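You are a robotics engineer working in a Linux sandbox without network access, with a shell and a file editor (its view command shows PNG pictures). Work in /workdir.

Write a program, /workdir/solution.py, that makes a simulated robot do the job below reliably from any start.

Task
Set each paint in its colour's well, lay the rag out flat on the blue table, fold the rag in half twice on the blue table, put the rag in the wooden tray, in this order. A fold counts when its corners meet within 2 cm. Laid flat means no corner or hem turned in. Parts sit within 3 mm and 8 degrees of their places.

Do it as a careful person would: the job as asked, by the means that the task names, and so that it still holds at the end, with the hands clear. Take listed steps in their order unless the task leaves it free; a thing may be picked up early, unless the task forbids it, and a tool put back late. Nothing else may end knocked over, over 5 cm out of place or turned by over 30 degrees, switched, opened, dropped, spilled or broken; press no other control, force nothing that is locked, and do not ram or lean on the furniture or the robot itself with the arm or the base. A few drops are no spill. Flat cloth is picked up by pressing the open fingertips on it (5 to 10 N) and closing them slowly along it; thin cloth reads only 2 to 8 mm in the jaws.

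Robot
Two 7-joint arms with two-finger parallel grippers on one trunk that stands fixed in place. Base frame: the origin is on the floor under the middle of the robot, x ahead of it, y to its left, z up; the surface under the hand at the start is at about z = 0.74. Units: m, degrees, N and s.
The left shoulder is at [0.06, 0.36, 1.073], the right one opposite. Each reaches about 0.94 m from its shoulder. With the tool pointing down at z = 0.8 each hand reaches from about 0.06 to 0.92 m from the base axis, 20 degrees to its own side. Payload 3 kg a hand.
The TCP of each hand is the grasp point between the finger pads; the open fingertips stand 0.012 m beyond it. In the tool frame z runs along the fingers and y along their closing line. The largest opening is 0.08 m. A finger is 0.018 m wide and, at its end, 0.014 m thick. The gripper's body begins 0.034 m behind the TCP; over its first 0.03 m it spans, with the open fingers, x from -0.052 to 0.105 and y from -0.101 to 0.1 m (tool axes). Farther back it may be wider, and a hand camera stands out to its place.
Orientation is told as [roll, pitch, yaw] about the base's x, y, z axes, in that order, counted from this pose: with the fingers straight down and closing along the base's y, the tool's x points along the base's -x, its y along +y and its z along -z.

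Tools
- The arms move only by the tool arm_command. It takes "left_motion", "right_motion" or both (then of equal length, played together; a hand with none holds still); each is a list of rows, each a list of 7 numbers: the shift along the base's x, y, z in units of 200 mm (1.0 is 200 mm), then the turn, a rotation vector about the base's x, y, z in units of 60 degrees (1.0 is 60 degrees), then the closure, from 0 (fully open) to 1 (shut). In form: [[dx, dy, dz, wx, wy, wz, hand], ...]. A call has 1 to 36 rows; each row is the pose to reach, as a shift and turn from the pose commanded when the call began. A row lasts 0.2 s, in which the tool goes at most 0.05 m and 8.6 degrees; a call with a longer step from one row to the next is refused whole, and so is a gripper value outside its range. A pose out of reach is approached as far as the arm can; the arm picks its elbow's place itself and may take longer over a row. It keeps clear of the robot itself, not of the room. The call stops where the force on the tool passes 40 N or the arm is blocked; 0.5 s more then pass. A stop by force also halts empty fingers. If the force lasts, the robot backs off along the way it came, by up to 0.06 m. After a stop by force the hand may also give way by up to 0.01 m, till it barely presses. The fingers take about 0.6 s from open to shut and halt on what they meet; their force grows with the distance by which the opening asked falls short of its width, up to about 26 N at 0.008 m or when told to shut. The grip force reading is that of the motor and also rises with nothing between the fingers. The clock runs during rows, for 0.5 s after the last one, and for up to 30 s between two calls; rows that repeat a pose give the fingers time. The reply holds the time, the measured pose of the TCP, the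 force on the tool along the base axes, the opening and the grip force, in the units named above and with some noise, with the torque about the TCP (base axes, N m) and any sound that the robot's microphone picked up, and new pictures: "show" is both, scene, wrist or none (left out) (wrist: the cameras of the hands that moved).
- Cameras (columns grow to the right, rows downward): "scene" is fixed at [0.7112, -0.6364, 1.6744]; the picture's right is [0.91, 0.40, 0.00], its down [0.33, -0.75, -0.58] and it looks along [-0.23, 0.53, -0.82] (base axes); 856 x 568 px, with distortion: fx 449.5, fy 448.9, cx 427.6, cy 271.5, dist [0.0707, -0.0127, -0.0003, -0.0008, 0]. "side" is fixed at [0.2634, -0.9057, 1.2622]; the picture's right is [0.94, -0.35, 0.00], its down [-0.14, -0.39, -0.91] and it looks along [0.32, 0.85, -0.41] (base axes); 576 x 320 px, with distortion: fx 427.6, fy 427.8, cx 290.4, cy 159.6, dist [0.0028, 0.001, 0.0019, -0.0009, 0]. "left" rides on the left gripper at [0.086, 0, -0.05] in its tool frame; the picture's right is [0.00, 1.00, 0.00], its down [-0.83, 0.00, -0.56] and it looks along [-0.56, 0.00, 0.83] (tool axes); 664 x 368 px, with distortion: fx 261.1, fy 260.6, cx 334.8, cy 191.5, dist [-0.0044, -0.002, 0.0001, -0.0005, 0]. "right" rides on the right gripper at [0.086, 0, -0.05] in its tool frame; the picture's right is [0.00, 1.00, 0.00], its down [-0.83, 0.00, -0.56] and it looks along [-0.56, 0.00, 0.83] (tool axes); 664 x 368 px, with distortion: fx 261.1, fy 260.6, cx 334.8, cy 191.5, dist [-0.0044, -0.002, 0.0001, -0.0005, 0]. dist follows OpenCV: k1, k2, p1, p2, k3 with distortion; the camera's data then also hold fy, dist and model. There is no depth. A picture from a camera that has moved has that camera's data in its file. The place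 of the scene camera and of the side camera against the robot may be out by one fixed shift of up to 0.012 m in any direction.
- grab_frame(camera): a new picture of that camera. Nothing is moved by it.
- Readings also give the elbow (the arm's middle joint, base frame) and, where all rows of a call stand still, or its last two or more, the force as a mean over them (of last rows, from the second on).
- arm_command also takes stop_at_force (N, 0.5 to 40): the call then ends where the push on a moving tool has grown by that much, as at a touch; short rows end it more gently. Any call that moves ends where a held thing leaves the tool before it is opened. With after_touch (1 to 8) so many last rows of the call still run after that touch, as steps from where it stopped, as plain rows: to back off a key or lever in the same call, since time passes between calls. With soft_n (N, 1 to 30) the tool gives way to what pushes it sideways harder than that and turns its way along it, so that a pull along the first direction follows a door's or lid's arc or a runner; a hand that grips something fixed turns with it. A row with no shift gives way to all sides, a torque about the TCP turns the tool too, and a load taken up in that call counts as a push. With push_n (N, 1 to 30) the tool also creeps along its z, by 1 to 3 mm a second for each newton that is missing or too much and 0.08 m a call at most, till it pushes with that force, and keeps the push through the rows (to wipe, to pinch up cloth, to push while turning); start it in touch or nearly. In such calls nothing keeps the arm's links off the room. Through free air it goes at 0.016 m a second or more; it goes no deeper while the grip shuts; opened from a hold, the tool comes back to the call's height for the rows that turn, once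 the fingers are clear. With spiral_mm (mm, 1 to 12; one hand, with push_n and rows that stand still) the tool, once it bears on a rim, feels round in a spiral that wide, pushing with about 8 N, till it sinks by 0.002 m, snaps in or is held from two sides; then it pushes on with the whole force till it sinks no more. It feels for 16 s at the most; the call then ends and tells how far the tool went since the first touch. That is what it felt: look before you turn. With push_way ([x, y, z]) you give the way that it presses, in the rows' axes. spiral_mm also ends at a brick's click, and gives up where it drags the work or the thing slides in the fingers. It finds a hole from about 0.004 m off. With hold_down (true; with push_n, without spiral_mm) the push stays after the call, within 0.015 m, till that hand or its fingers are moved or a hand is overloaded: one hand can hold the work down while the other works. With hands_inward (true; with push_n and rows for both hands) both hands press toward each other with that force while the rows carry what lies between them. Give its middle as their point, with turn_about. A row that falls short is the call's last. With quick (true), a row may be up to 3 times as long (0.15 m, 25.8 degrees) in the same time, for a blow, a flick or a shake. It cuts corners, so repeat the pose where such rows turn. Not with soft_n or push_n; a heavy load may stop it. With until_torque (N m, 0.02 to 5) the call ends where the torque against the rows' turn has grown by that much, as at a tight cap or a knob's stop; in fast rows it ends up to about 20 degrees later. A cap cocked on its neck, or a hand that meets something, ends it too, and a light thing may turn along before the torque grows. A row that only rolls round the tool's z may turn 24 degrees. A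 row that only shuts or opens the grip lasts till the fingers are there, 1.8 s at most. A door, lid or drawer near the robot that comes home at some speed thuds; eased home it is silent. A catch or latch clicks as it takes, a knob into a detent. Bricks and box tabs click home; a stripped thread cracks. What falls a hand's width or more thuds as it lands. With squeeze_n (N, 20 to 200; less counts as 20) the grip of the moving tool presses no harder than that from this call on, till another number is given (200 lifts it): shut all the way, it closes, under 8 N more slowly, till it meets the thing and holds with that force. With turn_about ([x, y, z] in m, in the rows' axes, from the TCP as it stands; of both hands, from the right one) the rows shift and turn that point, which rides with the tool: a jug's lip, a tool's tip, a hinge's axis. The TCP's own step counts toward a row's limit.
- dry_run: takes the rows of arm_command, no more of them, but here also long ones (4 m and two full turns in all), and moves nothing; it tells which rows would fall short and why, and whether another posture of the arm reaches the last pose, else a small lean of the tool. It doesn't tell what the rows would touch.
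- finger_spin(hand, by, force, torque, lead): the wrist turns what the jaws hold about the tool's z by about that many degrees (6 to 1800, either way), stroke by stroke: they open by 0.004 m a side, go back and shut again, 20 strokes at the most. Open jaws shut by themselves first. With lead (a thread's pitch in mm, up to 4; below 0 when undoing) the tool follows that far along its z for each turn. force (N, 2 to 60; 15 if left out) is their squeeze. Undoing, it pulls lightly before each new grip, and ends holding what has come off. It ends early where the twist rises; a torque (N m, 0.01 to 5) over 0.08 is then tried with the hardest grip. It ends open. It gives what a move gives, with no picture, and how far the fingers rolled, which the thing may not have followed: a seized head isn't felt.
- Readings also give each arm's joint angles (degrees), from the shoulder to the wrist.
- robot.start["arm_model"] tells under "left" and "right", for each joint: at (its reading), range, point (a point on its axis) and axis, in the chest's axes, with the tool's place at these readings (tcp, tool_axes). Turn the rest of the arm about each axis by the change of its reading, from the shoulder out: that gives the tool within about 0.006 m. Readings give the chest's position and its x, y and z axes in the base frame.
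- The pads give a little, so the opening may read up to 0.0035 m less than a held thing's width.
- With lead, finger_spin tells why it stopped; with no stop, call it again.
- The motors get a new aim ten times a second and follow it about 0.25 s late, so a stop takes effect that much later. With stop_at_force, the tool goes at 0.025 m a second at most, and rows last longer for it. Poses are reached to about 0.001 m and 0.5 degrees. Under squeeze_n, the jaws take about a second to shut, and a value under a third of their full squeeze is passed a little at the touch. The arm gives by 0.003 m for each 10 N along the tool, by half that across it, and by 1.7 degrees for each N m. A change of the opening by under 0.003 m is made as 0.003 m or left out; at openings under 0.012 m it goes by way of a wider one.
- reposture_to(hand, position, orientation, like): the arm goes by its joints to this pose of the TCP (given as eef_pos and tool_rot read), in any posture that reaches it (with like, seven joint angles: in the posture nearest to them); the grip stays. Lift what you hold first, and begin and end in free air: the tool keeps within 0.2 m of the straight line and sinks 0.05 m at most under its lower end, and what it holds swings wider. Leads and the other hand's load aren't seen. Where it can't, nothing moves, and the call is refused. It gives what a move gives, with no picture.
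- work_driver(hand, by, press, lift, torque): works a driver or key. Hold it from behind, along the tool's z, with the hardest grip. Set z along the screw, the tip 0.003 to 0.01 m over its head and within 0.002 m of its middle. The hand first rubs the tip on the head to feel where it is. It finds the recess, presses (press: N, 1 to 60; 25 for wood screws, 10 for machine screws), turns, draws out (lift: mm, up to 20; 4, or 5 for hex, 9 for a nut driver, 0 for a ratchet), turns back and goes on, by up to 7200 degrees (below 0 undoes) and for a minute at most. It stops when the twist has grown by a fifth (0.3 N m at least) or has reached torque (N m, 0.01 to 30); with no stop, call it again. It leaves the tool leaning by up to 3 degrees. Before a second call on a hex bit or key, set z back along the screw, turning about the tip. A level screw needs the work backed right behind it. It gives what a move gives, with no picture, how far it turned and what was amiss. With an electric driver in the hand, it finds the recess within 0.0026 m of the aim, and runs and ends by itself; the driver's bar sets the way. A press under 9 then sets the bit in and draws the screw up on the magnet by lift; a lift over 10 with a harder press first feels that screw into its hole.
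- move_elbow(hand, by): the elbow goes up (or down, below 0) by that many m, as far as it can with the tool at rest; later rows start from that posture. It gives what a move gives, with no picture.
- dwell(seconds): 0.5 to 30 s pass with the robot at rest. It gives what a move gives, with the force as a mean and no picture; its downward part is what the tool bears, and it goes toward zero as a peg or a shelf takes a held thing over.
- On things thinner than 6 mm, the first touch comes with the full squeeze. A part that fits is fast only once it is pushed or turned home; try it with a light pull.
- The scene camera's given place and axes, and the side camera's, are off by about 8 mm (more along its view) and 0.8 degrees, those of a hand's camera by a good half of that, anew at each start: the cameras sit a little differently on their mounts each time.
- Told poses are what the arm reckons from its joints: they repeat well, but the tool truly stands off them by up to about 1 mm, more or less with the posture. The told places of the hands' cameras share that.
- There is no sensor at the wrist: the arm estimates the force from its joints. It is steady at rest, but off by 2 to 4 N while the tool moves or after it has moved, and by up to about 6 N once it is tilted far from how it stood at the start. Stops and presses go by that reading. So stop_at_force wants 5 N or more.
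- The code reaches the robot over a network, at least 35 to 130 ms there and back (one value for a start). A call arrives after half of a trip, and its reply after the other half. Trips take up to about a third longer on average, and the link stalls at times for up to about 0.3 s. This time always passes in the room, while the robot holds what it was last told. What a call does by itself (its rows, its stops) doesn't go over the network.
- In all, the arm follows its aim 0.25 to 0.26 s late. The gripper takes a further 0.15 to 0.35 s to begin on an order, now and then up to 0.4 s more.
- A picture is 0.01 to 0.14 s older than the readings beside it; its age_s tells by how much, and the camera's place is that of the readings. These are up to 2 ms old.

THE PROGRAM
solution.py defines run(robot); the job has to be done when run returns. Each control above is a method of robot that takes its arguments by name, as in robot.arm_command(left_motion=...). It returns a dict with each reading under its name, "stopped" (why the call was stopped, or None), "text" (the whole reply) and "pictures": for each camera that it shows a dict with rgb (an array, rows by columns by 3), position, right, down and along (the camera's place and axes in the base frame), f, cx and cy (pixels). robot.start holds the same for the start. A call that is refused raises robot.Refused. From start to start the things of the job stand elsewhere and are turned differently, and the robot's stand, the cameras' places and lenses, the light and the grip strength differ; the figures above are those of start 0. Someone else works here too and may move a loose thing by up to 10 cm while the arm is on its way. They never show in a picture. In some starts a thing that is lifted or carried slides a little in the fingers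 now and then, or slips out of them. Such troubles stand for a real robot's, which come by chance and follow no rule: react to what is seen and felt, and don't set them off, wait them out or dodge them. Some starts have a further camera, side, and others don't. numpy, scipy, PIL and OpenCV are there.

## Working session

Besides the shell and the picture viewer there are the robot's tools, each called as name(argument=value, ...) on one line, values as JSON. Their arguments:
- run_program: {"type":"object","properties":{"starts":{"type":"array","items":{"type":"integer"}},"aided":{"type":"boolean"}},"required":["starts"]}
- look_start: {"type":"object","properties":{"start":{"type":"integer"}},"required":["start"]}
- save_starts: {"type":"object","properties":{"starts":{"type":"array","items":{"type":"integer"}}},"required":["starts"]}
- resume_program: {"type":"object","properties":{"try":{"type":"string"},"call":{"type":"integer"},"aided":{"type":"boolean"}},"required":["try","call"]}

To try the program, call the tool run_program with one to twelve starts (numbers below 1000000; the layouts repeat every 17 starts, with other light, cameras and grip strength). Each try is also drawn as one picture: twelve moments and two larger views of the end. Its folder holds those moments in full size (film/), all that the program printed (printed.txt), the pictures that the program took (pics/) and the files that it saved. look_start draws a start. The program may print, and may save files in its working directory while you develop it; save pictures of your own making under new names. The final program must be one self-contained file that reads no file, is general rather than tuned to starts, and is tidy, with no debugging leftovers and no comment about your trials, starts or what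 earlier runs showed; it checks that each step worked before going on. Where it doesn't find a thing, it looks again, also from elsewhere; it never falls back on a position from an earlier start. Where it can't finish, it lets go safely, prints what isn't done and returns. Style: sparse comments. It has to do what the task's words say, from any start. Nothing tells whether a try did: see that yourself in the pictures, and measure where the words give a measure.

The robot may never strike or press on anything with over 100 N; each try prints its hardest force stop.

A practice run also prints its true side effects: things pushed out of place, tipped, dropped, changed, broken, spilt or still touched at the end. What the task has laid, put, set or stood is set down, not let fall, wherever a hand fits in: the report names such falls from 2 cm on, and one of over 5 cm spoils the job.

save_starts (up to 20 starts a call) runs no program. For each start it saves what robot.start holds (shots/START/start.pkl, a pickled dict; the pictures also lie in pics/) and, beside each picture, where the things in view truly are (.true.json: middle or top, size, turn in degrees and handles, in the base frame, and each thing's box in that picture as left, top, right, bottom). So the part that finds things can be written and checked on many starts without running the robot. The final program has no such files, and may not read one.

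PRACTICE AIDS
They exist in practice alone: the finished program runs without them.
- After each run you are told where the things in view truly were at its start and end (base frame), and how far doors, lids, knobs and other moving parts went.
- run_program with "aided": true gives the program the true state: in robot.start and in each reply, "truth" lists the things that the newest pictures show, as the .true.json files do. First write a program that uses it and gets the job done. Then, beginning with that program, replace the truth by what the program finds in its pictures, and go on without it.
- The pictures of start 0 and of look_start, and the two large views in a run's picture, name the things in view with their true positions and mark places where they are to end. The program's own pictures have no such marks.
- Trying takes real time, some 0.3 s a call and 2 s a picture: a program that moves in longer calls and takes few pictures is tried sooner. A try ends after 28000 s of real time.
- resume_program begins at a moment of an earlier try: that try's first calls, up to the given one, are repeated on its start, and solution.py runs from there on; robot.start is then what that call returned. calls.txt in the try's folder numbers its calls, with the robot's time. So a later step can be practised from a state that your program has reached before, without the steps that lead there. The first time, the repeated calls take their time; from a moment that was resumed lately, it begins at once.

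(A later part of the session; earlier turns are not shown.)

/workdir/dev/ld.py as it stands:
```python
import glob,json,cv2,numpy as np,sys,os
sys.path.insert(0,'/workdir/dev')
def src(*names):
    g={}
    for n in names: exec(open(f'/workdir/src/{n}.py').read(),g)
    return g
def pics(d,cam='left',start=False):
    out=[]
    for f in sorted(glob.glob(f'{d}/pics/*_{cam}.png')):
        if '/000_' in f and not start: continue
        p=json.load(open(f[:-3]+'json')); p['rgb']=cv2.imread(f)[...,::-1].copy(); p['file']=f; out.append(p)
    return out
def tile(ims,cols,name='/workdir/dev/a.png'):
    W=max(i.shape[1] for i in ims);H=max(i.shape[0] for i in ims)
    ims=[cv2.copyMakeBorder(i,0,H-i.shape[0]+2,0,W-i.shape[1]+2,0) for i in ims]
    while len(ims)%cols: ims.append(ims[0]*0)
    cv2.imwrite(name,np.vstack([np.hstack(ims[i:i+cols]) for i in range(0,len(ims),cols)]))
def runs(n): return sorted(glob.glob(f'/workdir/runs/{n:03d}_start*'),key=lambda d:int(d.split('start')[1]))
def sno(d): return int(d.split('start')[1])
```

```bash
cd /workdir; cat src/see.py src/patch.py src/paints.py; cat dev/uv.sh dev/sheet.py
```

```text
class View:
    """A picture with its camera's geometry; error is the camera's shift and turn on its mount."""

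    def __init__(self, picture, error=np.zeros(6)):
        self.picture = picture
        self.rgb = np.asarray(picture['rgb'])
        told = np.array([picture['right'], picture['down'], picture['along']], float).T
        told = Rotation.from_matrix(told).as_matrix()
        self.origin = np.array(picture['position'], float) + told @ error[:3]
        self.axes = told @ Rotation.from_rotvec(error[3:]).as_matrix()
        self.focal = np.array([picture['f'], picture.get('fy', picture['f'])])
        self.centre = np.array([picture['cx'], picture['cy']])
        self.dist = np.array(picture.get('dist', np.zeros(5)), float)

    def distort(self, q):
        k1, k2, p1, p2, k3 = self.dist[:5]
        x, y = q[..., 0], q[..., 1]
        r = np.minimum(x * x + y * y, 4.0)
        return np.stack([x * k + 2 * p1 * x * y + p2 * (r + 2 * x * x),
                         y * k + p1 * (r + 2 * y * y) + 2 * p2 * x * y], -1)

    def pixel(self, points):
        c = (points - self.origin) @ self.axes
        return self.distort(c[..., :2] / np.maximum(c[..., 2:], 1e-4)) * self.focal + self.centre

    def ray(self, pixels):
        seen = (np.asarray(pixels, float) - self.centre) / self.focal
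        q = seen
        for _ in range(6):
            q = q + seen - self.distort(q)
        return np.concatenate([q, np.ones_like(q[..., :1])], -1) @ self.axes.T

    def ground(self, pixels, z):
        ray = self.ray(pixels)
        return (self.origin + ray * (z - self.origin[2]) / np.minimum(ray[..., 2:], -1e-3))[..., :2]

    def plan(self, grid, z, image=None):
        """The picture as seen from above on a level grid, and where the grid is in view."""
        pixels = self.pixel(np.concatenate([grid, np.full_like(grid[..., :1], z)], -1))
        inside = np.all((pixels >= 0) & (pixels <= np.array(self.rgb.shape[1::-1]) - 1), -1)
        pixels = np.clip(pixels, -10, 5000).astype(np.float32)
        return cv2.remap(self.rgb if image is None else image, pixels, None, cv2.INTER_LINEAR), inside


def make_grid(centre, half, cell, angle=0.0):
    """Points of a square grid; rows run along the angle and columns to its left."""
    a, b = (np.arange(-h, h + cell / 2, cell) for h in np.broadcast_to(half, 2))
    return centre + a[:, None, None] * way(angle) + b[None, :, None] * way(angle + 90)


def hue_saturation(rgb):
    hsv = cv2.cvtColor(np.asarray(rgb, np.float32) / 255, cv2.COLOR_RGB2HSV)
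    return hsv[..., 0], hsv[..., 1], hsv[..., 2]


COLOURS = {'red': (357, 14, 0.42), 'yellow': (47, 13, 0.45), 'green': (130, 38, 0.25),
           'blue': (231, 14, 0.45), 'purple': (274, 25, 0.33)}
PAN_TOP = 0.7585
PATCH = {'pan': (PAN_TOP, 0.0405, 0.0245), 'swatch': (0.7445, 0.0275, 0.0145)}


def rectangle(points, cell):
    """Middle, bearing, length, width and fullness of a region given by its grid points."""
    spread, axes = np.linalg.eigh(np.cov(points.T))
    width, length = np.sqrt(12 * np.maximum(spread, 1e-12))
    return points.mean(0), bearing(axes[:, 1]), length, width, len(points) * cell ** 2 / (length * width)


def measure_patch(view, share, pixel, z):
    cell = 0.0003
    grid = make_grid(view.ground(pixel, z), 0.036, cell)
    plan, inside = view.plan(grid, z, share)
    labels = cv2.connectedComponents(((plan > 0.5) & inside).astype(np.uint8))[1]
    region = labels == labels[len(labels) // 2, len(labels) // 2]
    if not labels[region][0] or region.sum() < 200:
        return None
    return rectangle(grid[region], cell)


def find_patches(view, slack=0.0):
    """The paints and the palette's swatches that are wholly in view: {(kind, colour): (middle, bearing, ...)}."""
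    rgb = view.rgb.astype(np.float32)
    chroma = rgb - rgb.mean(-1, keepdims=True)
    hue, saturation, value = hue_saturation(cv2.GaussianBlur(rgb, (0, 0), 0.8))
    found, misfit = {}, {}
    for colour, (middle, reach, least) in COLOURS.items():
        mask = (np.abs(wrap(hue - middle)) < reach) & (saturation > least) & (value > 0.12)
        count, labels, stats, centres = cv2.connectedComponentsWithStats(mask.astype(np.uint8))
        for i in range(1, count):
            x, y, w, h, area = stats[i]
            if area < 25 or min(x, y, rgb.shape[1] - x - w, rgb.shape[0] - y - h) < 2 or area < 0.35 * w * h:
                continue
            tint = np.median(chroma[labels == i], 0)
            share = chroma @ (tint / (tint @ tint))
            share /= np.maximum(cv2.dilate(cv2.medianBlur(share, 3), np.ones((7, 7), np.uint8)), 0.4)
            share *= cv2.dilate((labels == i).astype(np.uint8), np.ones((5, 5), np.uint8))
            for kind, (z, length, width) in PATCH.items():
                shape = measure_patch(view, share, centres[i], z)
                if shape is None:
                    continue
                off = max(abs(shape[2] - length) - slack * length, abs(shape[3] - width) - slack * width)
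                if off < 0.002 and shape[4] > 0.95 and off < misfit.get((kind, colour), 1):
                    found[kind, colour], misfit[kind, colour] = shape, off
    return found


def calibrate(views):
    """The error of a hand camera's mount that makes its views agree on the patches, and what is left."""
    sights = [{k: v.pixel(at(f[0], PATCH[k[0]][0])) for k, f in find_patches(v, 0.15).items()} for v in views]
    keys = [k for k in itertools.product(PATCH, COLOURS) if sum(k in s for s in sights) > 1]

    def misses(error):
        righted = [View(v.picture, error) for v in views]
        out = []
        for k in keys:
            places = np.array([v.ground(s[k], PATCH[k[0]][0]) for v, s in zip(righted, sights) if k in s])
            out += list((places - places.mean(0)).ravel() / 0.0003)
        return np.r_[out, error / np.repeat([0.008, 0.012], 3)]
    fit = least_squares(misses, np.zeros(6), x_scale=0.005, loss='soft_l1')
    return fit.x, 0.0003 * np.percentile(np.abs(fit.fun), 90) if len(fit.fun) > 30 else np.inf


WELL_OFFSET = 0.0386
PAN_LENGTH = 0.044
PAN_GRIP_Z = 0.7642
PAN_CARRY_Z = 0.787
SEARCH_SPOTS = np.array([[0.57, 0.45], [0.70, 0.60], [0.45, 0.35], [0.70, 0.20], [0.45, 0.70], [0.57, 0.0]])


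def easy_yaw(hand, spot, angle):
    """Of the two yaws along a line, the one that leaves the wrist more room."""
    return free_yaw(hand, spot) + wrap(angle - free_yaw(hand, spot), 180)


class Palette:
    """The row of swatches; the wells lie to the left of its bearing."""

    def __init__(self, view, patches):
        spots = np.array([patches['swatch', c][0] for c in COLOURS])
        self.middle, self.angle = rectangle(spots, 1)[:2]
        white = [view.plan(make_grid(self.middle + side * 0.04 * way(self.angle + 90), (0.1, 0.024), 0.002, self.angle),
                           TABLE_Z)[0].min(-1).mean() for side in (1, -1)]
        self.angle += 180 * (white[1] > white[0])
        self.along = dict(zip(COLOURS, (spots - self.middle) @ way(self.angle)))

    def swatch(self, colour):
        return self.middle + self.along[colour] * way(self.angle)

    def well(self, colour):
        return self.swatch(colour) + WELL_OFFSET * way(self.angle + 90)

    def update(self, patches):
        """Keeps a known place unless most swatches are in view or it has clearly moved."""
        seen = [c for c in COLOURS if ('swatch', c) in patches]
        if not seen:
            return False
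        spots = np.array([patches['swatch', c][0] for c in seen])
        if len(seen) < 4 and min(np.linalg.norm(s - self.swatch(c)) for s, c in zip(spots, seen)) < 0.003:
            return True
        along = np.array([self.along[c] for c in seen])
        if len(seen) > 1:
            self.angle = bearing((along - along.mean()) @ spots)
        else:
            self.angle += wrap(patches['swatch', seen[0]][1] - self.angle, 180)
        self.middle = spots.mean(0) - along.mean() * way(self.angle)
        return True


class Painter:
    """Sets the paints in their wells with the left hand."""

    def __init__(self, rig):
        self.rig = rig
        self.palette = None
        self.pans = {}

    def note(self, view):
        patches = find_patches(view, 0.05)
        self.pans.update({c: patches['pan', c] for c in COLOURS if ('pan', c) in patches})
        if self.palette:
            self.palette.update(patches)
        return patches

    def calibrate(self):
        rig = self.rig
        for spot in SEARCH_SPOTS:
            view = rig.look('left', spot, 0.45, 0, 8)
            patches = find_patches(view, 0.15)
            if len(patches) < 2:
                continue
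            middle = np.mean([p[0] for p in patches.values()], 0)
            views = [view, rig.look('left', middle, 0.28, 60)]
            patches.update(find_patches(views[-1], 0.15))
            groups = [[p[0] for k, p in patches.items() if k[0] == kind] for kind in PATCH]
            if not all(groups):
                continue
            pans, swatches = (np.mean(g, 0) for g in groups)
            views += [rig.look('left', *where) for where in (
                (swatches, 0.17, 0), (pans, 0.13, 0, 34), ((pans + swatches) / 2, 0.26, -90))]
            error, left = calibrate(views)
            log('calib', error, left)
            if left > 0.0012:
                continue
            rig.camera_error['left'] = error
            for view in (View(v.picture, error) for v in views[1:]):
                patches = self.note(view)
                if all(('swatch', c) in patches for c in COLOURS):
                    self.palette = Palette(view, patches)
            if self.palette:
                return
        raise Trouble("the paints and the palette weren't found")

    def search(self, key, spot):
        """Looks for a patch, first round where it was last seen."""
        views = [(spot, 0.28, 0, 10), (self.palette.middle, 0.28, -90), (spot, 0.3, -70)]
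        for where in views + [(s, 0.4, 0) for s in SEARCH_SPOTS]:
            if key in self.note(self.rig.look('left', *where)):
                return
        raise Trouble(f"the {key[1]} {key[0]} wasn't found")

    def find_well(self, colour):
        for _ in range(4):
            spot = self.palette.middle
            patches = self.note(self.rig.look('left', spot, 0.18, easy_yaw('left', spot, self.palette.angle + 90)))
            if sum(kind == 'swatch' for kind, _ in patches) < 3:
                self.search(('swatch', colour), spot)
            elif np.linalg.norm(self.palette.middle - spot) < 0.02:
                return

    def plan(self, colour):
        """Yaws at the paint and at its well, and the least pitch with which the hand gets to both."""
        (spot, angle), well = self.pans[colour][:2], self.palette.well(colour)
        options = []
        for take, put in itertools.product((angle + 90, angle - 90), (self.palette.angle, self.palette.angle + 180)):
            ends = ((spot, take), (well, put))
            margin = min(yaw_margin('left', p, yaw) for p, yaw in ends)
            for pitch in range(-14, 30, 2):
                if all(stretch('left', at(p, PAN_GRIP_Z - 0.004), facing(yaw, pitch)) < FULL_STRETCH for p, yaw in ends):
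                    options.append((20 * abs(pitch) + 0.2 * abs(wrap(take - put)) - min(margin, 90) + 900 * (margin < 8),
                                    take, put, pitch))
        if not options:
            raise Trouble(f'the {colour} paint or its well is out of reach')
        return min(options)[1:]

    def take(self, colour):
        """Returns the yaw and pitch for the well once the paint is in the hand."""
        rig, key = self.rig, ('pan', colour)
        for _ in range(5):
            aim = self.pans[colour][0]
            if key not in self.note(rig.look('left', aim, 0.17, self.plan(colour)[0], opening=0.062)):
                self.search(key, aim)
                continue
            spot, (take, put, pitch) = self.pans[colour][0], self.plan(colour)
            if np.linalg.norm(spot - aim) > 0.03:
                continue
            rig.travel('left', at(spot, 0.79), facing(take, pitch), over=0.79)
            again = find_patches(rig.view('left'), 0.15).get(key)
            log('pan', colour, self.pans[colour], again, take, put, pitch)
            if again and np.linalg.norm(again[0] - spot) < 0.005:
                break
        else:
            return None
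        if rig.move(left=(at(spot, PAN_GRIP_Z + abs(pitch) * 0.00015), facing(take, pitch), None), stop_at_force=8):
            rig.grip(['left'], 0.047)
            rig.grip(['left'], 0.03, rest=2, squeeze_n=26)
            if abs(rig.gap('left') - PAN_LENGTH) < 0.004:
                return put, pitch
        self.let_go()
        return None

    def let_go(self):
        self.rig.grip(['left'], 0.056, rest=1)
        self.rig.move(left=(at(self.rig.place('left'), 0.8), None, None))

    def put(self, colour, yaw, pitch):
        """Carries the paint low, so that it has no way to fall, and presses it home."""
        rig, palette = self.rig, self.palette
        source, source_axes = rig.place('left'), rig.axes('left')
        rig.move(left=(at(source, PAN_CARRY_Z), None, None), step=0.015)
        for _ in range(4):
            aim = palette.well(colour)
            yaw += wrap(palette.angle - yaw, 180)
            axes = facing(yaw, pitch)
            if rig.gap('left') > 0.036:
                rig.move(left=(at(aim, PAN_CARRY_Z), axes, None), step=0.03, rest=1)
            if rig.gap('left') < 0.036:
                self.pans[colour] = ((source[:2] + rig.place('left')[:2]) / 2, yaw + 90)
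                return self.let_go()
            patches = find_patches(rig.view('left'))
            swatches = [np.linalg.norm(p[0] - palette.swatch(c)) for (kind, c), p in patches.items() if kind == 'swatch']
            log('over', np.round(swatches, 4))
            if swatches and min(swatches) < 0.003:
                break
            if not palette.update(patches):
                rig.move(left=(at(source, PAN_CARRY_Z), source_axes, None), step=0.03)
                rig.move(left=(source, None, None), stop_at_force=6)
                return self.let_go()
        rig.move(left=(at(aim, source[2] - 0.001), axes, None), stop_at_force=6)
        log('touch', rig.place('left')[2] - source[2], rig.place('left')[:2] - aim)
        for feel in ({}, {'spiral_mm': 2}):
            if rig.place('left')[2] > source[2] + 0.0025 and rig.gap('left') > 0.036:
                rig.grip(['left'], None, rest=4, push_n=9, push_way=[0, 0, -1], **feel)
            log('seat', rig.place('left')[2] - source[2], rig.place('left')[:2] - aim)
        self.let_go()

    def unset(self):
        """The colours that don't sit down in their wells, as views from several sides tell."""
        palette, sights, seated = self.palette, {c: [] for c in COLOURS}, {}
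        self.find_well('red')
        middle = palette.middle + 0.025 * way(palette.angle + 90)
        for side, forward, turn in ((0.075, 0, 90), (-0.075, 0, 90), (0, 30, 90), (0, 25, 0), (0, -15, 90)):
            yaw = easy_yaw('left', middle, palette.angle + turn)
            view = self.rig.look('left', middle + side * way(yaw + 90), 0.19, yaw, forward)
            for (kind, c), (spot, angle, *_) in self.note(view).items():
                if kind == 'pan' and c not in seated:
                    sights[c].append(np.r_[spot, (view.origin[:2] - spot) / (view.origin[2] - PAN_TOP)])
                    spots, slopes = np.hsplit(np.array(sights[c]) - np.mean(sights[c], 0), 2)
                    if (slopes ** 2).sum() > 0.12:
                        rise = -(spots * slopes).sum() / (slopes ** 2).sum()
                        off = np.mean(sights[c], 0) @ np.r_[np.eye(2), rise * np.eye(2)] - palette.well(c)
                        log('check', c, np.round(off * 1000, 1), round(rise * 1000, 1), round(wrap(angle - palette.angle - 90, 180), 1))
                        seated[c] = (np.linalg.norm(off) < 0.0025 and rise < 0.002
                                     and abs(wrap(angle - palette.angle - 90, 180)) < 5)
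            if len(seated) == len(COLOURS):
                break
        return [c for c in COLOURS if not seated.get(c)]

    def set_all(self):
        self.calibrate()
        todo = list(COLOURS)
        for _ in range(4):
            for colour in todo:
                self.find_well(colour)
                if colour not in self.pans:
                    self.search(('pan', colour), self.palette.middle)
                hold = self.take(colour)
                if hold:
                    self.put(colour, *hold)
            todo = self.unset()
            if not todo:
                return
        raise Trouble('not in their wells: ' + ', '.join(todo))
#!/bin/bash
# uv.sh run regex [starts regex]
for d in $(ls -d /workdir/runs/$(printf %03d $1)_start* | sort -t t -k3 -n | grep -E "start(${3:-.*})\$"); do echo "== ${d##*start} $(grep -h '^VAR' $d/log.txt | sed 's/VAR//' | tr '\n' '|' | cut -c1-80)"; grep -E "^UV ($2) |STOP.*block|TEXT.*reach.*\(row|^TROUBLE" $d/log.txt | sed -E 's/^UV //; s/  */ /g; s/\[ /[/g; s/ p [0-9]+ [0-9]+ q [0-9]+ [0-9]+ d [0-9]+ [0-9]+//; s/open [0-9.]+ //; s/ hand out of reach, approached as far as the arm can://; s/0\.0([0-9]{3})/\1/g' | cut -c1-120; done
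from ld import *
n=int(sys.argv[1]); sc=float(sys.argv[2]); names=sys.argv[3].split(','); sel=[int(a) for a in sys.argv[5:]]; mode=sys.argv[4] if len(sys.argv)>4 else 'h'
ds=[d for d in runs(n) if not sel or sno(d) in sel]
def get(d,nm):
    im=cv2.imread(f'{d}/{nm}.png')
    if im is None: return np.zeros((10,10,3),np.uint8)
    if nm.startswith('v_'): im=im[60:330,150:520]
    im=cv2.resize(im,None,fx=sc,fy=sc,interpolation=cv2.INTER_AREA); cv2.putText(im,f'{sno(d)} {nm[2:]}',(3,12),0,.4,(0,255,255),1); return im
if mode=='h': tile([get(d,nm) for nm in names for d in ds],len(ds))
elif mode=='v': tile([get(d,nm) for d in ds for nm in names],len(names))
else: tile([get(d,nm) for d in ds for nm in names],int(mode))
```

```bash
cd /workdir; dev/uv.sh 043 'F1|F2down|F2gath|F2shut|F2hang|F2' | cut -c1-170; ls runs/043_start108
```

```text
== 10 
== 27 
== 44 
== 61 
== 78 
== 95 
== 146 
== 163 
== 180 
calls.txt
film
film.png
log.txt
pics
printed.txt
solution.py
t_A.png
t_F1.png
t_P.png
truth_1.json
truth_100.json
truth_101.json
truth_102.json
truth_105.json
truth_106.json
truth_107.json
truth_113.json
truth_114.json
truth_115.json
truth_118.json
truth_119.json
truth_120.json
truth_123.json
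truth_125.json
truth_127.json
truth_128.json
truth_129.json
truth_132.json
truth_134.json
truth_135.json
truth_138.json
truth_141.json
truth_143.json
truth_145.json
truth_146.json
truth_147.json
truth_150.json
truth_151.json
truth_157.json
truth_158.json
truth_161.json
truth_164.json
truth_17.json
truth_18.json
truth_21.json
truth_22.json
truth_24.json
truth_28.json
truth_31.json
truth_32.json
truth_41.json
truth_43.json
truth_44.json
truth_55.json
truth_57.json
truth_58.json
truth_68.json
truth_70.json
truth_71.json
truth_72.json
truth_75.json
truth_76.json
truth_77.json
truth_80.json
truth_81.json
truth_82.json
truth_84.json
truth_87.json
truth_9.json
truth_90.json
truth_98.json
v_A0_l.png
v_A0_r.png
v_A1_l.png
v_A1_r.png
v_F1gath_l.png
v_F1gath_r.png
v_F1hang_l.png
v_F1hang_r.png
v_F1shut_l.png
v_F1shut_r.png
v_F2gath_l.png
v_F2gath_r.png
v_F2laid_l.png
v_F2laid_r.png
v_F2shut_l.png
v_F2shut_r.png
v_P_l.png
v_T0_l.png
v_T0_r.png
v_Tlaid_l.png
v_Tlaid_r.png
```

```bash
cd /workdir; dev/uv.sh 43 'F1|F2down|F2gath|F2shut|F2hang|F2' | cut -c1-170
```

```text
== 6  -1 15 press 0 hold 0|
F1 u [71 75 73 73] v [163 -156 -161 158] z [5 1 2 4] max 323 top 16 gap 266 266
F2down u [-161 157 162 -155] v [71 68 66 74] z [5 1 3 4] max 322 top 16 gap 589 605
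F2gath u [-148 147 151 -142] v [74 68 67 74] z [5 1 2 3] max 299 top 21 gap 358 349
F2shut u [-140 143 146 -131] v [80 68 65 81] z [5 1 2 3] max 286 top 24 gap 038 022
F2gath u [-125 125 128 -116] v [83 69 68 84] z [5 1 2 3] max 252 top 38 gap 346 342
F2shut u [-128 123 118 -111] v [67 69 74 72] z [6 1 1 1] max 251 top 44 gap 054 035
F2hang u [140 168 169 147] v [57 61 67 57] z [17 19 27 33] max 32 top 185 gap 042 035
F2 u [73 73 68 47] v [46 61 73 46] z [1 1 1 1] max 34 top 42 gap 224 218
== 23  1 15 press 0 hold 0|
F1 u [72 75 72 74] v [163 -157 -160 153] z [6 1 2 3] max 322 top 16 gap 265 265
F2down u [-162 157 160 -153] v [70 70 67 72] z [6 1 3 3] max 322 top 16 gap 0.06 595
F2gath u [-148 147 149 -138] v [74 71 69 75] z [6 1 3 3] max 297 top 25 gap 343 341
F2shut u [-148 146 145 -138] v [64 65 63 65] z [5 1 3 4] max 294 top 28 gap 024 0.003
F2gath u [-128 132 129 -118] v [68 63 65 69] z [5 1 2 4] max 260 top 44 gap 347 347
F2shut u [-126 112 112 -106] v [67 77 80 73] z [6 1 2 1] max 238 top 46 gap 041 041
F2hang u [-174 -160 -144 -168] v [66 76 78 65] z [16 31 36 38] max 38 top 187 gap 0.004 039
F2 u [-72 -52 -38 -53] v [72 80 90 71] z [8 4 7 5] max 38 top 27 gap 221 219
== 40  1 40 press 0 hold 0|
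F1 u [71 76 75 73] v [162 -156 -161 158] z [4 1 3 3] max 323 top 16 gap 265 265
F2down u [-162 157 161 -157] v [68 69 68 70] z [4 1 3 3] max 323 top 16 gap 595 603
F2gath u [-149 146 150 -144] v [69 67 67 71] z [4 1 3 3] max 299 top 23 gap 341 341
F2shut u [-145 143 146 -141] v [62 64 64 64] z [4 1 3 4] max 290 top 28 gap 039 031
F2gath u [-124 127 129 -120] v [66 65 66 68] z [4 1 2 4] max 253 top 44 gap 338 343
F2shut u [-110 114 116 -109] v [67 64 65 65] z [3 1 2 5] max 226 top 50 gap 044 034
F2hang u [-188 -176 -172 -185] v [60 62 63 55] z [37 35 33 44] max 18 top 189 gap 044 034
F2 u [-62 -58 -58 -58] v [64 65 68 61] z [8 3 1 9] max 10 top 22 gap 216 216
== 57  -1 15 press 1 hold 0|
F1 u [74 76 74 76] v [161 -158 -161 156] z [6 1 2 5] max 321 top 16 gap 264 264
F2down u [-161 160 162 -156] v [69 68 67 72] z [6 1 2 5] max 323 top 18 gap 598 605
F2gath u [-148 149 151 -142] v [74 68 68 75] z [6 1 3 5] max 299 top 22 gap 363 353
F2shut u [-144 145 147 -139] v [65 63 63 67] z [6 1 3 5] max 290 top 28 gap 037 028
F2gath u [-122 128 128 -117] v [70 63 63 71] z [6 1 2 5] max 249 top 43 gap 338 0.036
F2shut u [-123 121 118 -111] v [62 59 59 65] z [7 1 2 2] max 244 top 49 gap 0.005 037
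F2hang u [159 168 170 151] v [59 55 60 60] z [18 24 30 35] max 20 top 188 gap 0.004 037
F2 u [70 70 66 48] v [61 58 64 63] z [1 3 4 1] max 22 top 30 gap 223 217
== 74  1 15 press 1 hold 0|
F1 u [73 71 74 74] v [161 -159 -161 155] z [4 1 2 4] max 321 top 16 gap 264 264
F2down u [-160 160 162 -156] v [70 66 68 71] z [4 1 2 4] max 321 top 17 gap 601 587
F2gath u [-146 149 150 -142] v [73 67 70 74] z [4 1 2 4] max 296 top 23 gap 359 367
F2shut u [-149 147 147 -143] v [58 61 63 60] z [3 1 2 4] max 295 top 27 gap 024 029
F2gath u [-131 132 129 -123] v [62 60 64 63] z [3 1 1 3] max 263 top 44 gap 356 361
F2shut u [-135 121 114 -126] v [56 59 66 57] z [2 1 1 3] max 255 top 45 gap 055 035
F2hang u [-189 -170 -156 -172] v [27 57 68 41] z [5 25 37 30] max 61 top 187 gap 035 035
F2 u [-91 -60 -42 -67] v [39 59 74 54] z [5 1 6 5] max 60 top 30 gap 216 218
== 91  1 40 press 1 hold 0|
F1 u [72 76 74 74] v [163 -156 -159 155] z [6 1 2 4] max 321 top 16 gap 265 265
F2down u [-161 157 160 -153] v [71 67 66 73] z [6 1 2 4] max 321 top 16 gap 598 604
F2gath u [-148 147 150 -140] v [73 68 68 74] z [7 1 3 4] max 297 top 19 gap 357 0.035
F2shut u [-144 143 145 -136] v [66 60 59 68] z [7 1 3 4] max 288 top 27 gap 036 031
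F2gath u [-125 127 129 -116] v [71 63 61 73] z [6 1 2 4] max 254 top 38 gap 347 347
F2shut u [-120 113 114 -103] v [75 73 76 78] z [6 1 1 1] max 234 top 49 gap 041 048
F2hang u [-195 -179 -168 -184] v [63 73 78 67] z [34 37 38 55] max 31 top 183 gap 041 036
F2 u [-74 -60 -55 -57] v [69 77 84 71] z [10 3 2 5] max 25 top 28 gap 224 219
== 108  -1 15 press 0 hold 1|
F1 u [69 74 76 75] v [163 -157 -161 158] z [5 1 2 3] max 323 top 16 gap 265 265
F2down u [-161 157 162 -156] v [69 69 71 74] z [5 1 2 3] max 323 top 16 gap 599 605
F2gath u [-149 147 151 -145] v [68 68 71 74] z [5 1 2 3] max 300 top 19 gap 362 362
F2shut u [-141 144 147 -135] v [66 66 68 69] z [6 1 2 4] max 287 top 25 gap 0.004 079
F2gath u [-124 126 128 -118] v [66 67 69 69] z [5 1 2 3] max 252 top 43 gap 358 358
F2shut u [-125 122 118 -110] v [66 67 73 74] z [7 1 1 1] max 246 top 49 gap 052 052
F2hang u [150 169 167 157] v [61 64 73 65] z [17 27 32 33] max 25 top 187 gap 041 038
F2 u [76 72 69 54] v [61 64 75 67] z [1 3 1 2] max 22 top 26 gap 218 0.022
 STOP stopped in row 12 (left hand): the arm was blocked (hand on something outside); the commanded pose is now the meas
== 125  1 15 press 0 hold 1|
F1 u [71 74 74 74] v [162 -157 -161 157] z [4 1 2 4] max 322 top 16 gap 265 265
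F2down u [-160 157 161 -155] v [71 68 69 73] z [4 1 2 4] max 321 top 17 gap 593 605
F2gath u [-150 147 150 -142] v [71 69 70 73] z [4 1 2 3] max 299 top 20 gap 359 355
F2shut u [-150 125 128 -126] v [61 79 81 73] z [5 1 2 1] max 279 top 28 gap 043 082
F2gath u [-130 111 113 -104] v [64 78 81 75] z [5 1 2 1] max 243 top 47 gap 351 355
F2shut u [-123 90 95 -99] v [69 83 85 75] z [6 1 2 1] max 218 top 48 gap 047 039
F2hang u [-182 -153 -140 -173] v [59 86 87 67] z [21 55 53 48] max 59 top 188 gap 043 035
F2 u [-75 -31 -29 -51] v [63 87 93 72] z [5 6 5 4] max 54 top 25 gap 215 218
== 142  1 40 press 0 hold 1|
F1 u [73 74 74 74] v [161 -158 -160 158] z [1 1 2 5] max 320 top 17 gap 265 265
F2down u [-160 159 161 -158] v [68 70 69 69] z [1 1 2 5] max 321 top 16 gap 595 602
F2gath u [-145 148 150 -143] v [72 72 71 73] z [1 1 3 5] max 294 top 24 gap 337 343
F2shut u [-145 142 144 -142] v [64 67 67 63] z [1 1 2 5] max 289 top 27 gap 048 031
F2gath u [-126 126 128 -123] v [69 68 67 68] z [1 1 3 5] max 254 top 38 gap 0.036 0.036
F2shut u [-129 125 125 -124] v [67 68 69 65] z [1 1 2 6] max 253 top 38 gap 051 037
F2hang u [-182 -180 -177 -189] v [64 64 67 61] z [23 24 25 34] max 16 top 176 gap 048 037
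F2 u [-73 -68 -63 -69] v [70 70 76 68] z [3 2 1 8] max 12 top 26 gap 218 221
== 159  -1 15 press 1 hold 1|
F1 u [74 75 74 72] v [161 -157 -161 156] z [7 1 3 10] max 322 top 16 gap 265 265
F2down u [-162 158 162 -155] v [70 69 67 69] z [7 1 3 10] max 323 top 16 gap 0.06 597
F2gath u [-149 147 151 -142] v [73 70 69 71] z [7 1 2 10] max 299 top 19 gap 0.036 0.035
F2shut u [-145 142 145 -136] v [66 65 63 63] z [7 1 2 10] max 289 top 27 gap 035 0.003
F2gath u [-124 127 128 -117] v [71 65 65 68] z [7 1 3 9] max 252 top 41 gap 343 355
F2shut u [-107 113 114 -105] v [79 73 73 73] z [7 1 3 9] max 221 top 48 gap 043 053
F2hang u [159 171 176 153] v [71 71 71 68] z [30 34 34 38] max 23 top 188 gap 043 035
F2 u [62 62 62 49] v [64 64 65 61] z [1 3 6 1] max 14 top 24 gap 0.022 217
 TEXT left row 3 (row 3: the arm would meet the other arm; short by 0.005 m and 4.0 degrees)
== 176  1 15 press 1 hold 1|
F1 u [74 76 74 75] v [163 -157 -159 157] z [5 1 2 4] max 321 top 16 gap 265 265
F2down u [-162 158 161 -156] v [69 70 68 71] z [5 1 2 4] max 322 top 16 gap 598 605
F2gath u [-148 147 150 -142] v [73 69 68 75] z [6 1 3 4] max 297 top 25 gap 343 357
F2shut u [-144 144 144 -138] v [66 65 65 66] z [5 1 2 5] max 288 top 28 gap 044 0.003
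F2gath u [-127 127 128 -121] v [67 65 65 68] z [5 1 2 5] max 255 top 36 gap 361 0.035
F2shut u [-125 126 121 -112] v [59 52 58 62] z [6 1 1 3] max 251 top 43 gap 046 044
F2hang u [-181 -167 -162 -173] v [57 57 59 57] z [21 19 22 37] max 19 top 184 gap 044 039
F2 u [-74 -69 -60 -59] v [56 56 65 58] z [9 3 1 6] max 18 top 28 gap 223 219
== 193  1 40 press 1 hold 1|
F1 u [71 74 74 74] v [163 -156 -161 159] z [4 1 3 3] max 323 top 16 gap 265 265
F2down u [-161 160 163 -156] v [69 67 66 72] z [4 1 3 3] max 323 top 17 gap 595 601
F2gath u [-146 148 151 -142] v [73 66 67 76] z [4 1 2 3] max 297 top 20 gap 354 361
F2shut u [-144 145 148 -139] v [71 62 62 73] z [4 1 3 3] max 292 top 26 gap 042 031
F2gath u [-124 128 131 -118] v [75 62 62 78] z [4 1 2 3] max 254 top 37 gap 361 345
F2shut u [-126 125 126 -109] v [70 66 70 78] z [5 1 1 1] max 251 top 40 gap 044 065
F2hang u [-190 -175 -158 -182] v [58 63 63 59] z [25 22 24 43] max 32 top 179 gap 042 036
F2 u [-75 -71 -39 -60] v [66 68 89 69] z [5 1 7 5] max 42 top 36 gap 221 222
```

View /workdir/start0/pics/000_scene.png

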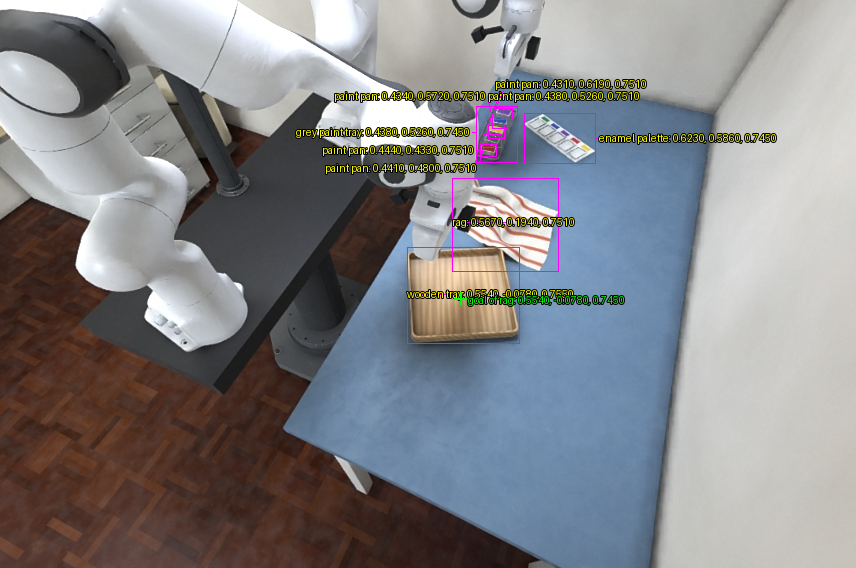

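```bash
cd /workdir/dev; python sheet.py 43 0.9 v_F2gath_l,v_F2gath_r,v_F2shut_l,v_F2shut_r v 40 142 74 125 23
```

```text
(no output)
```

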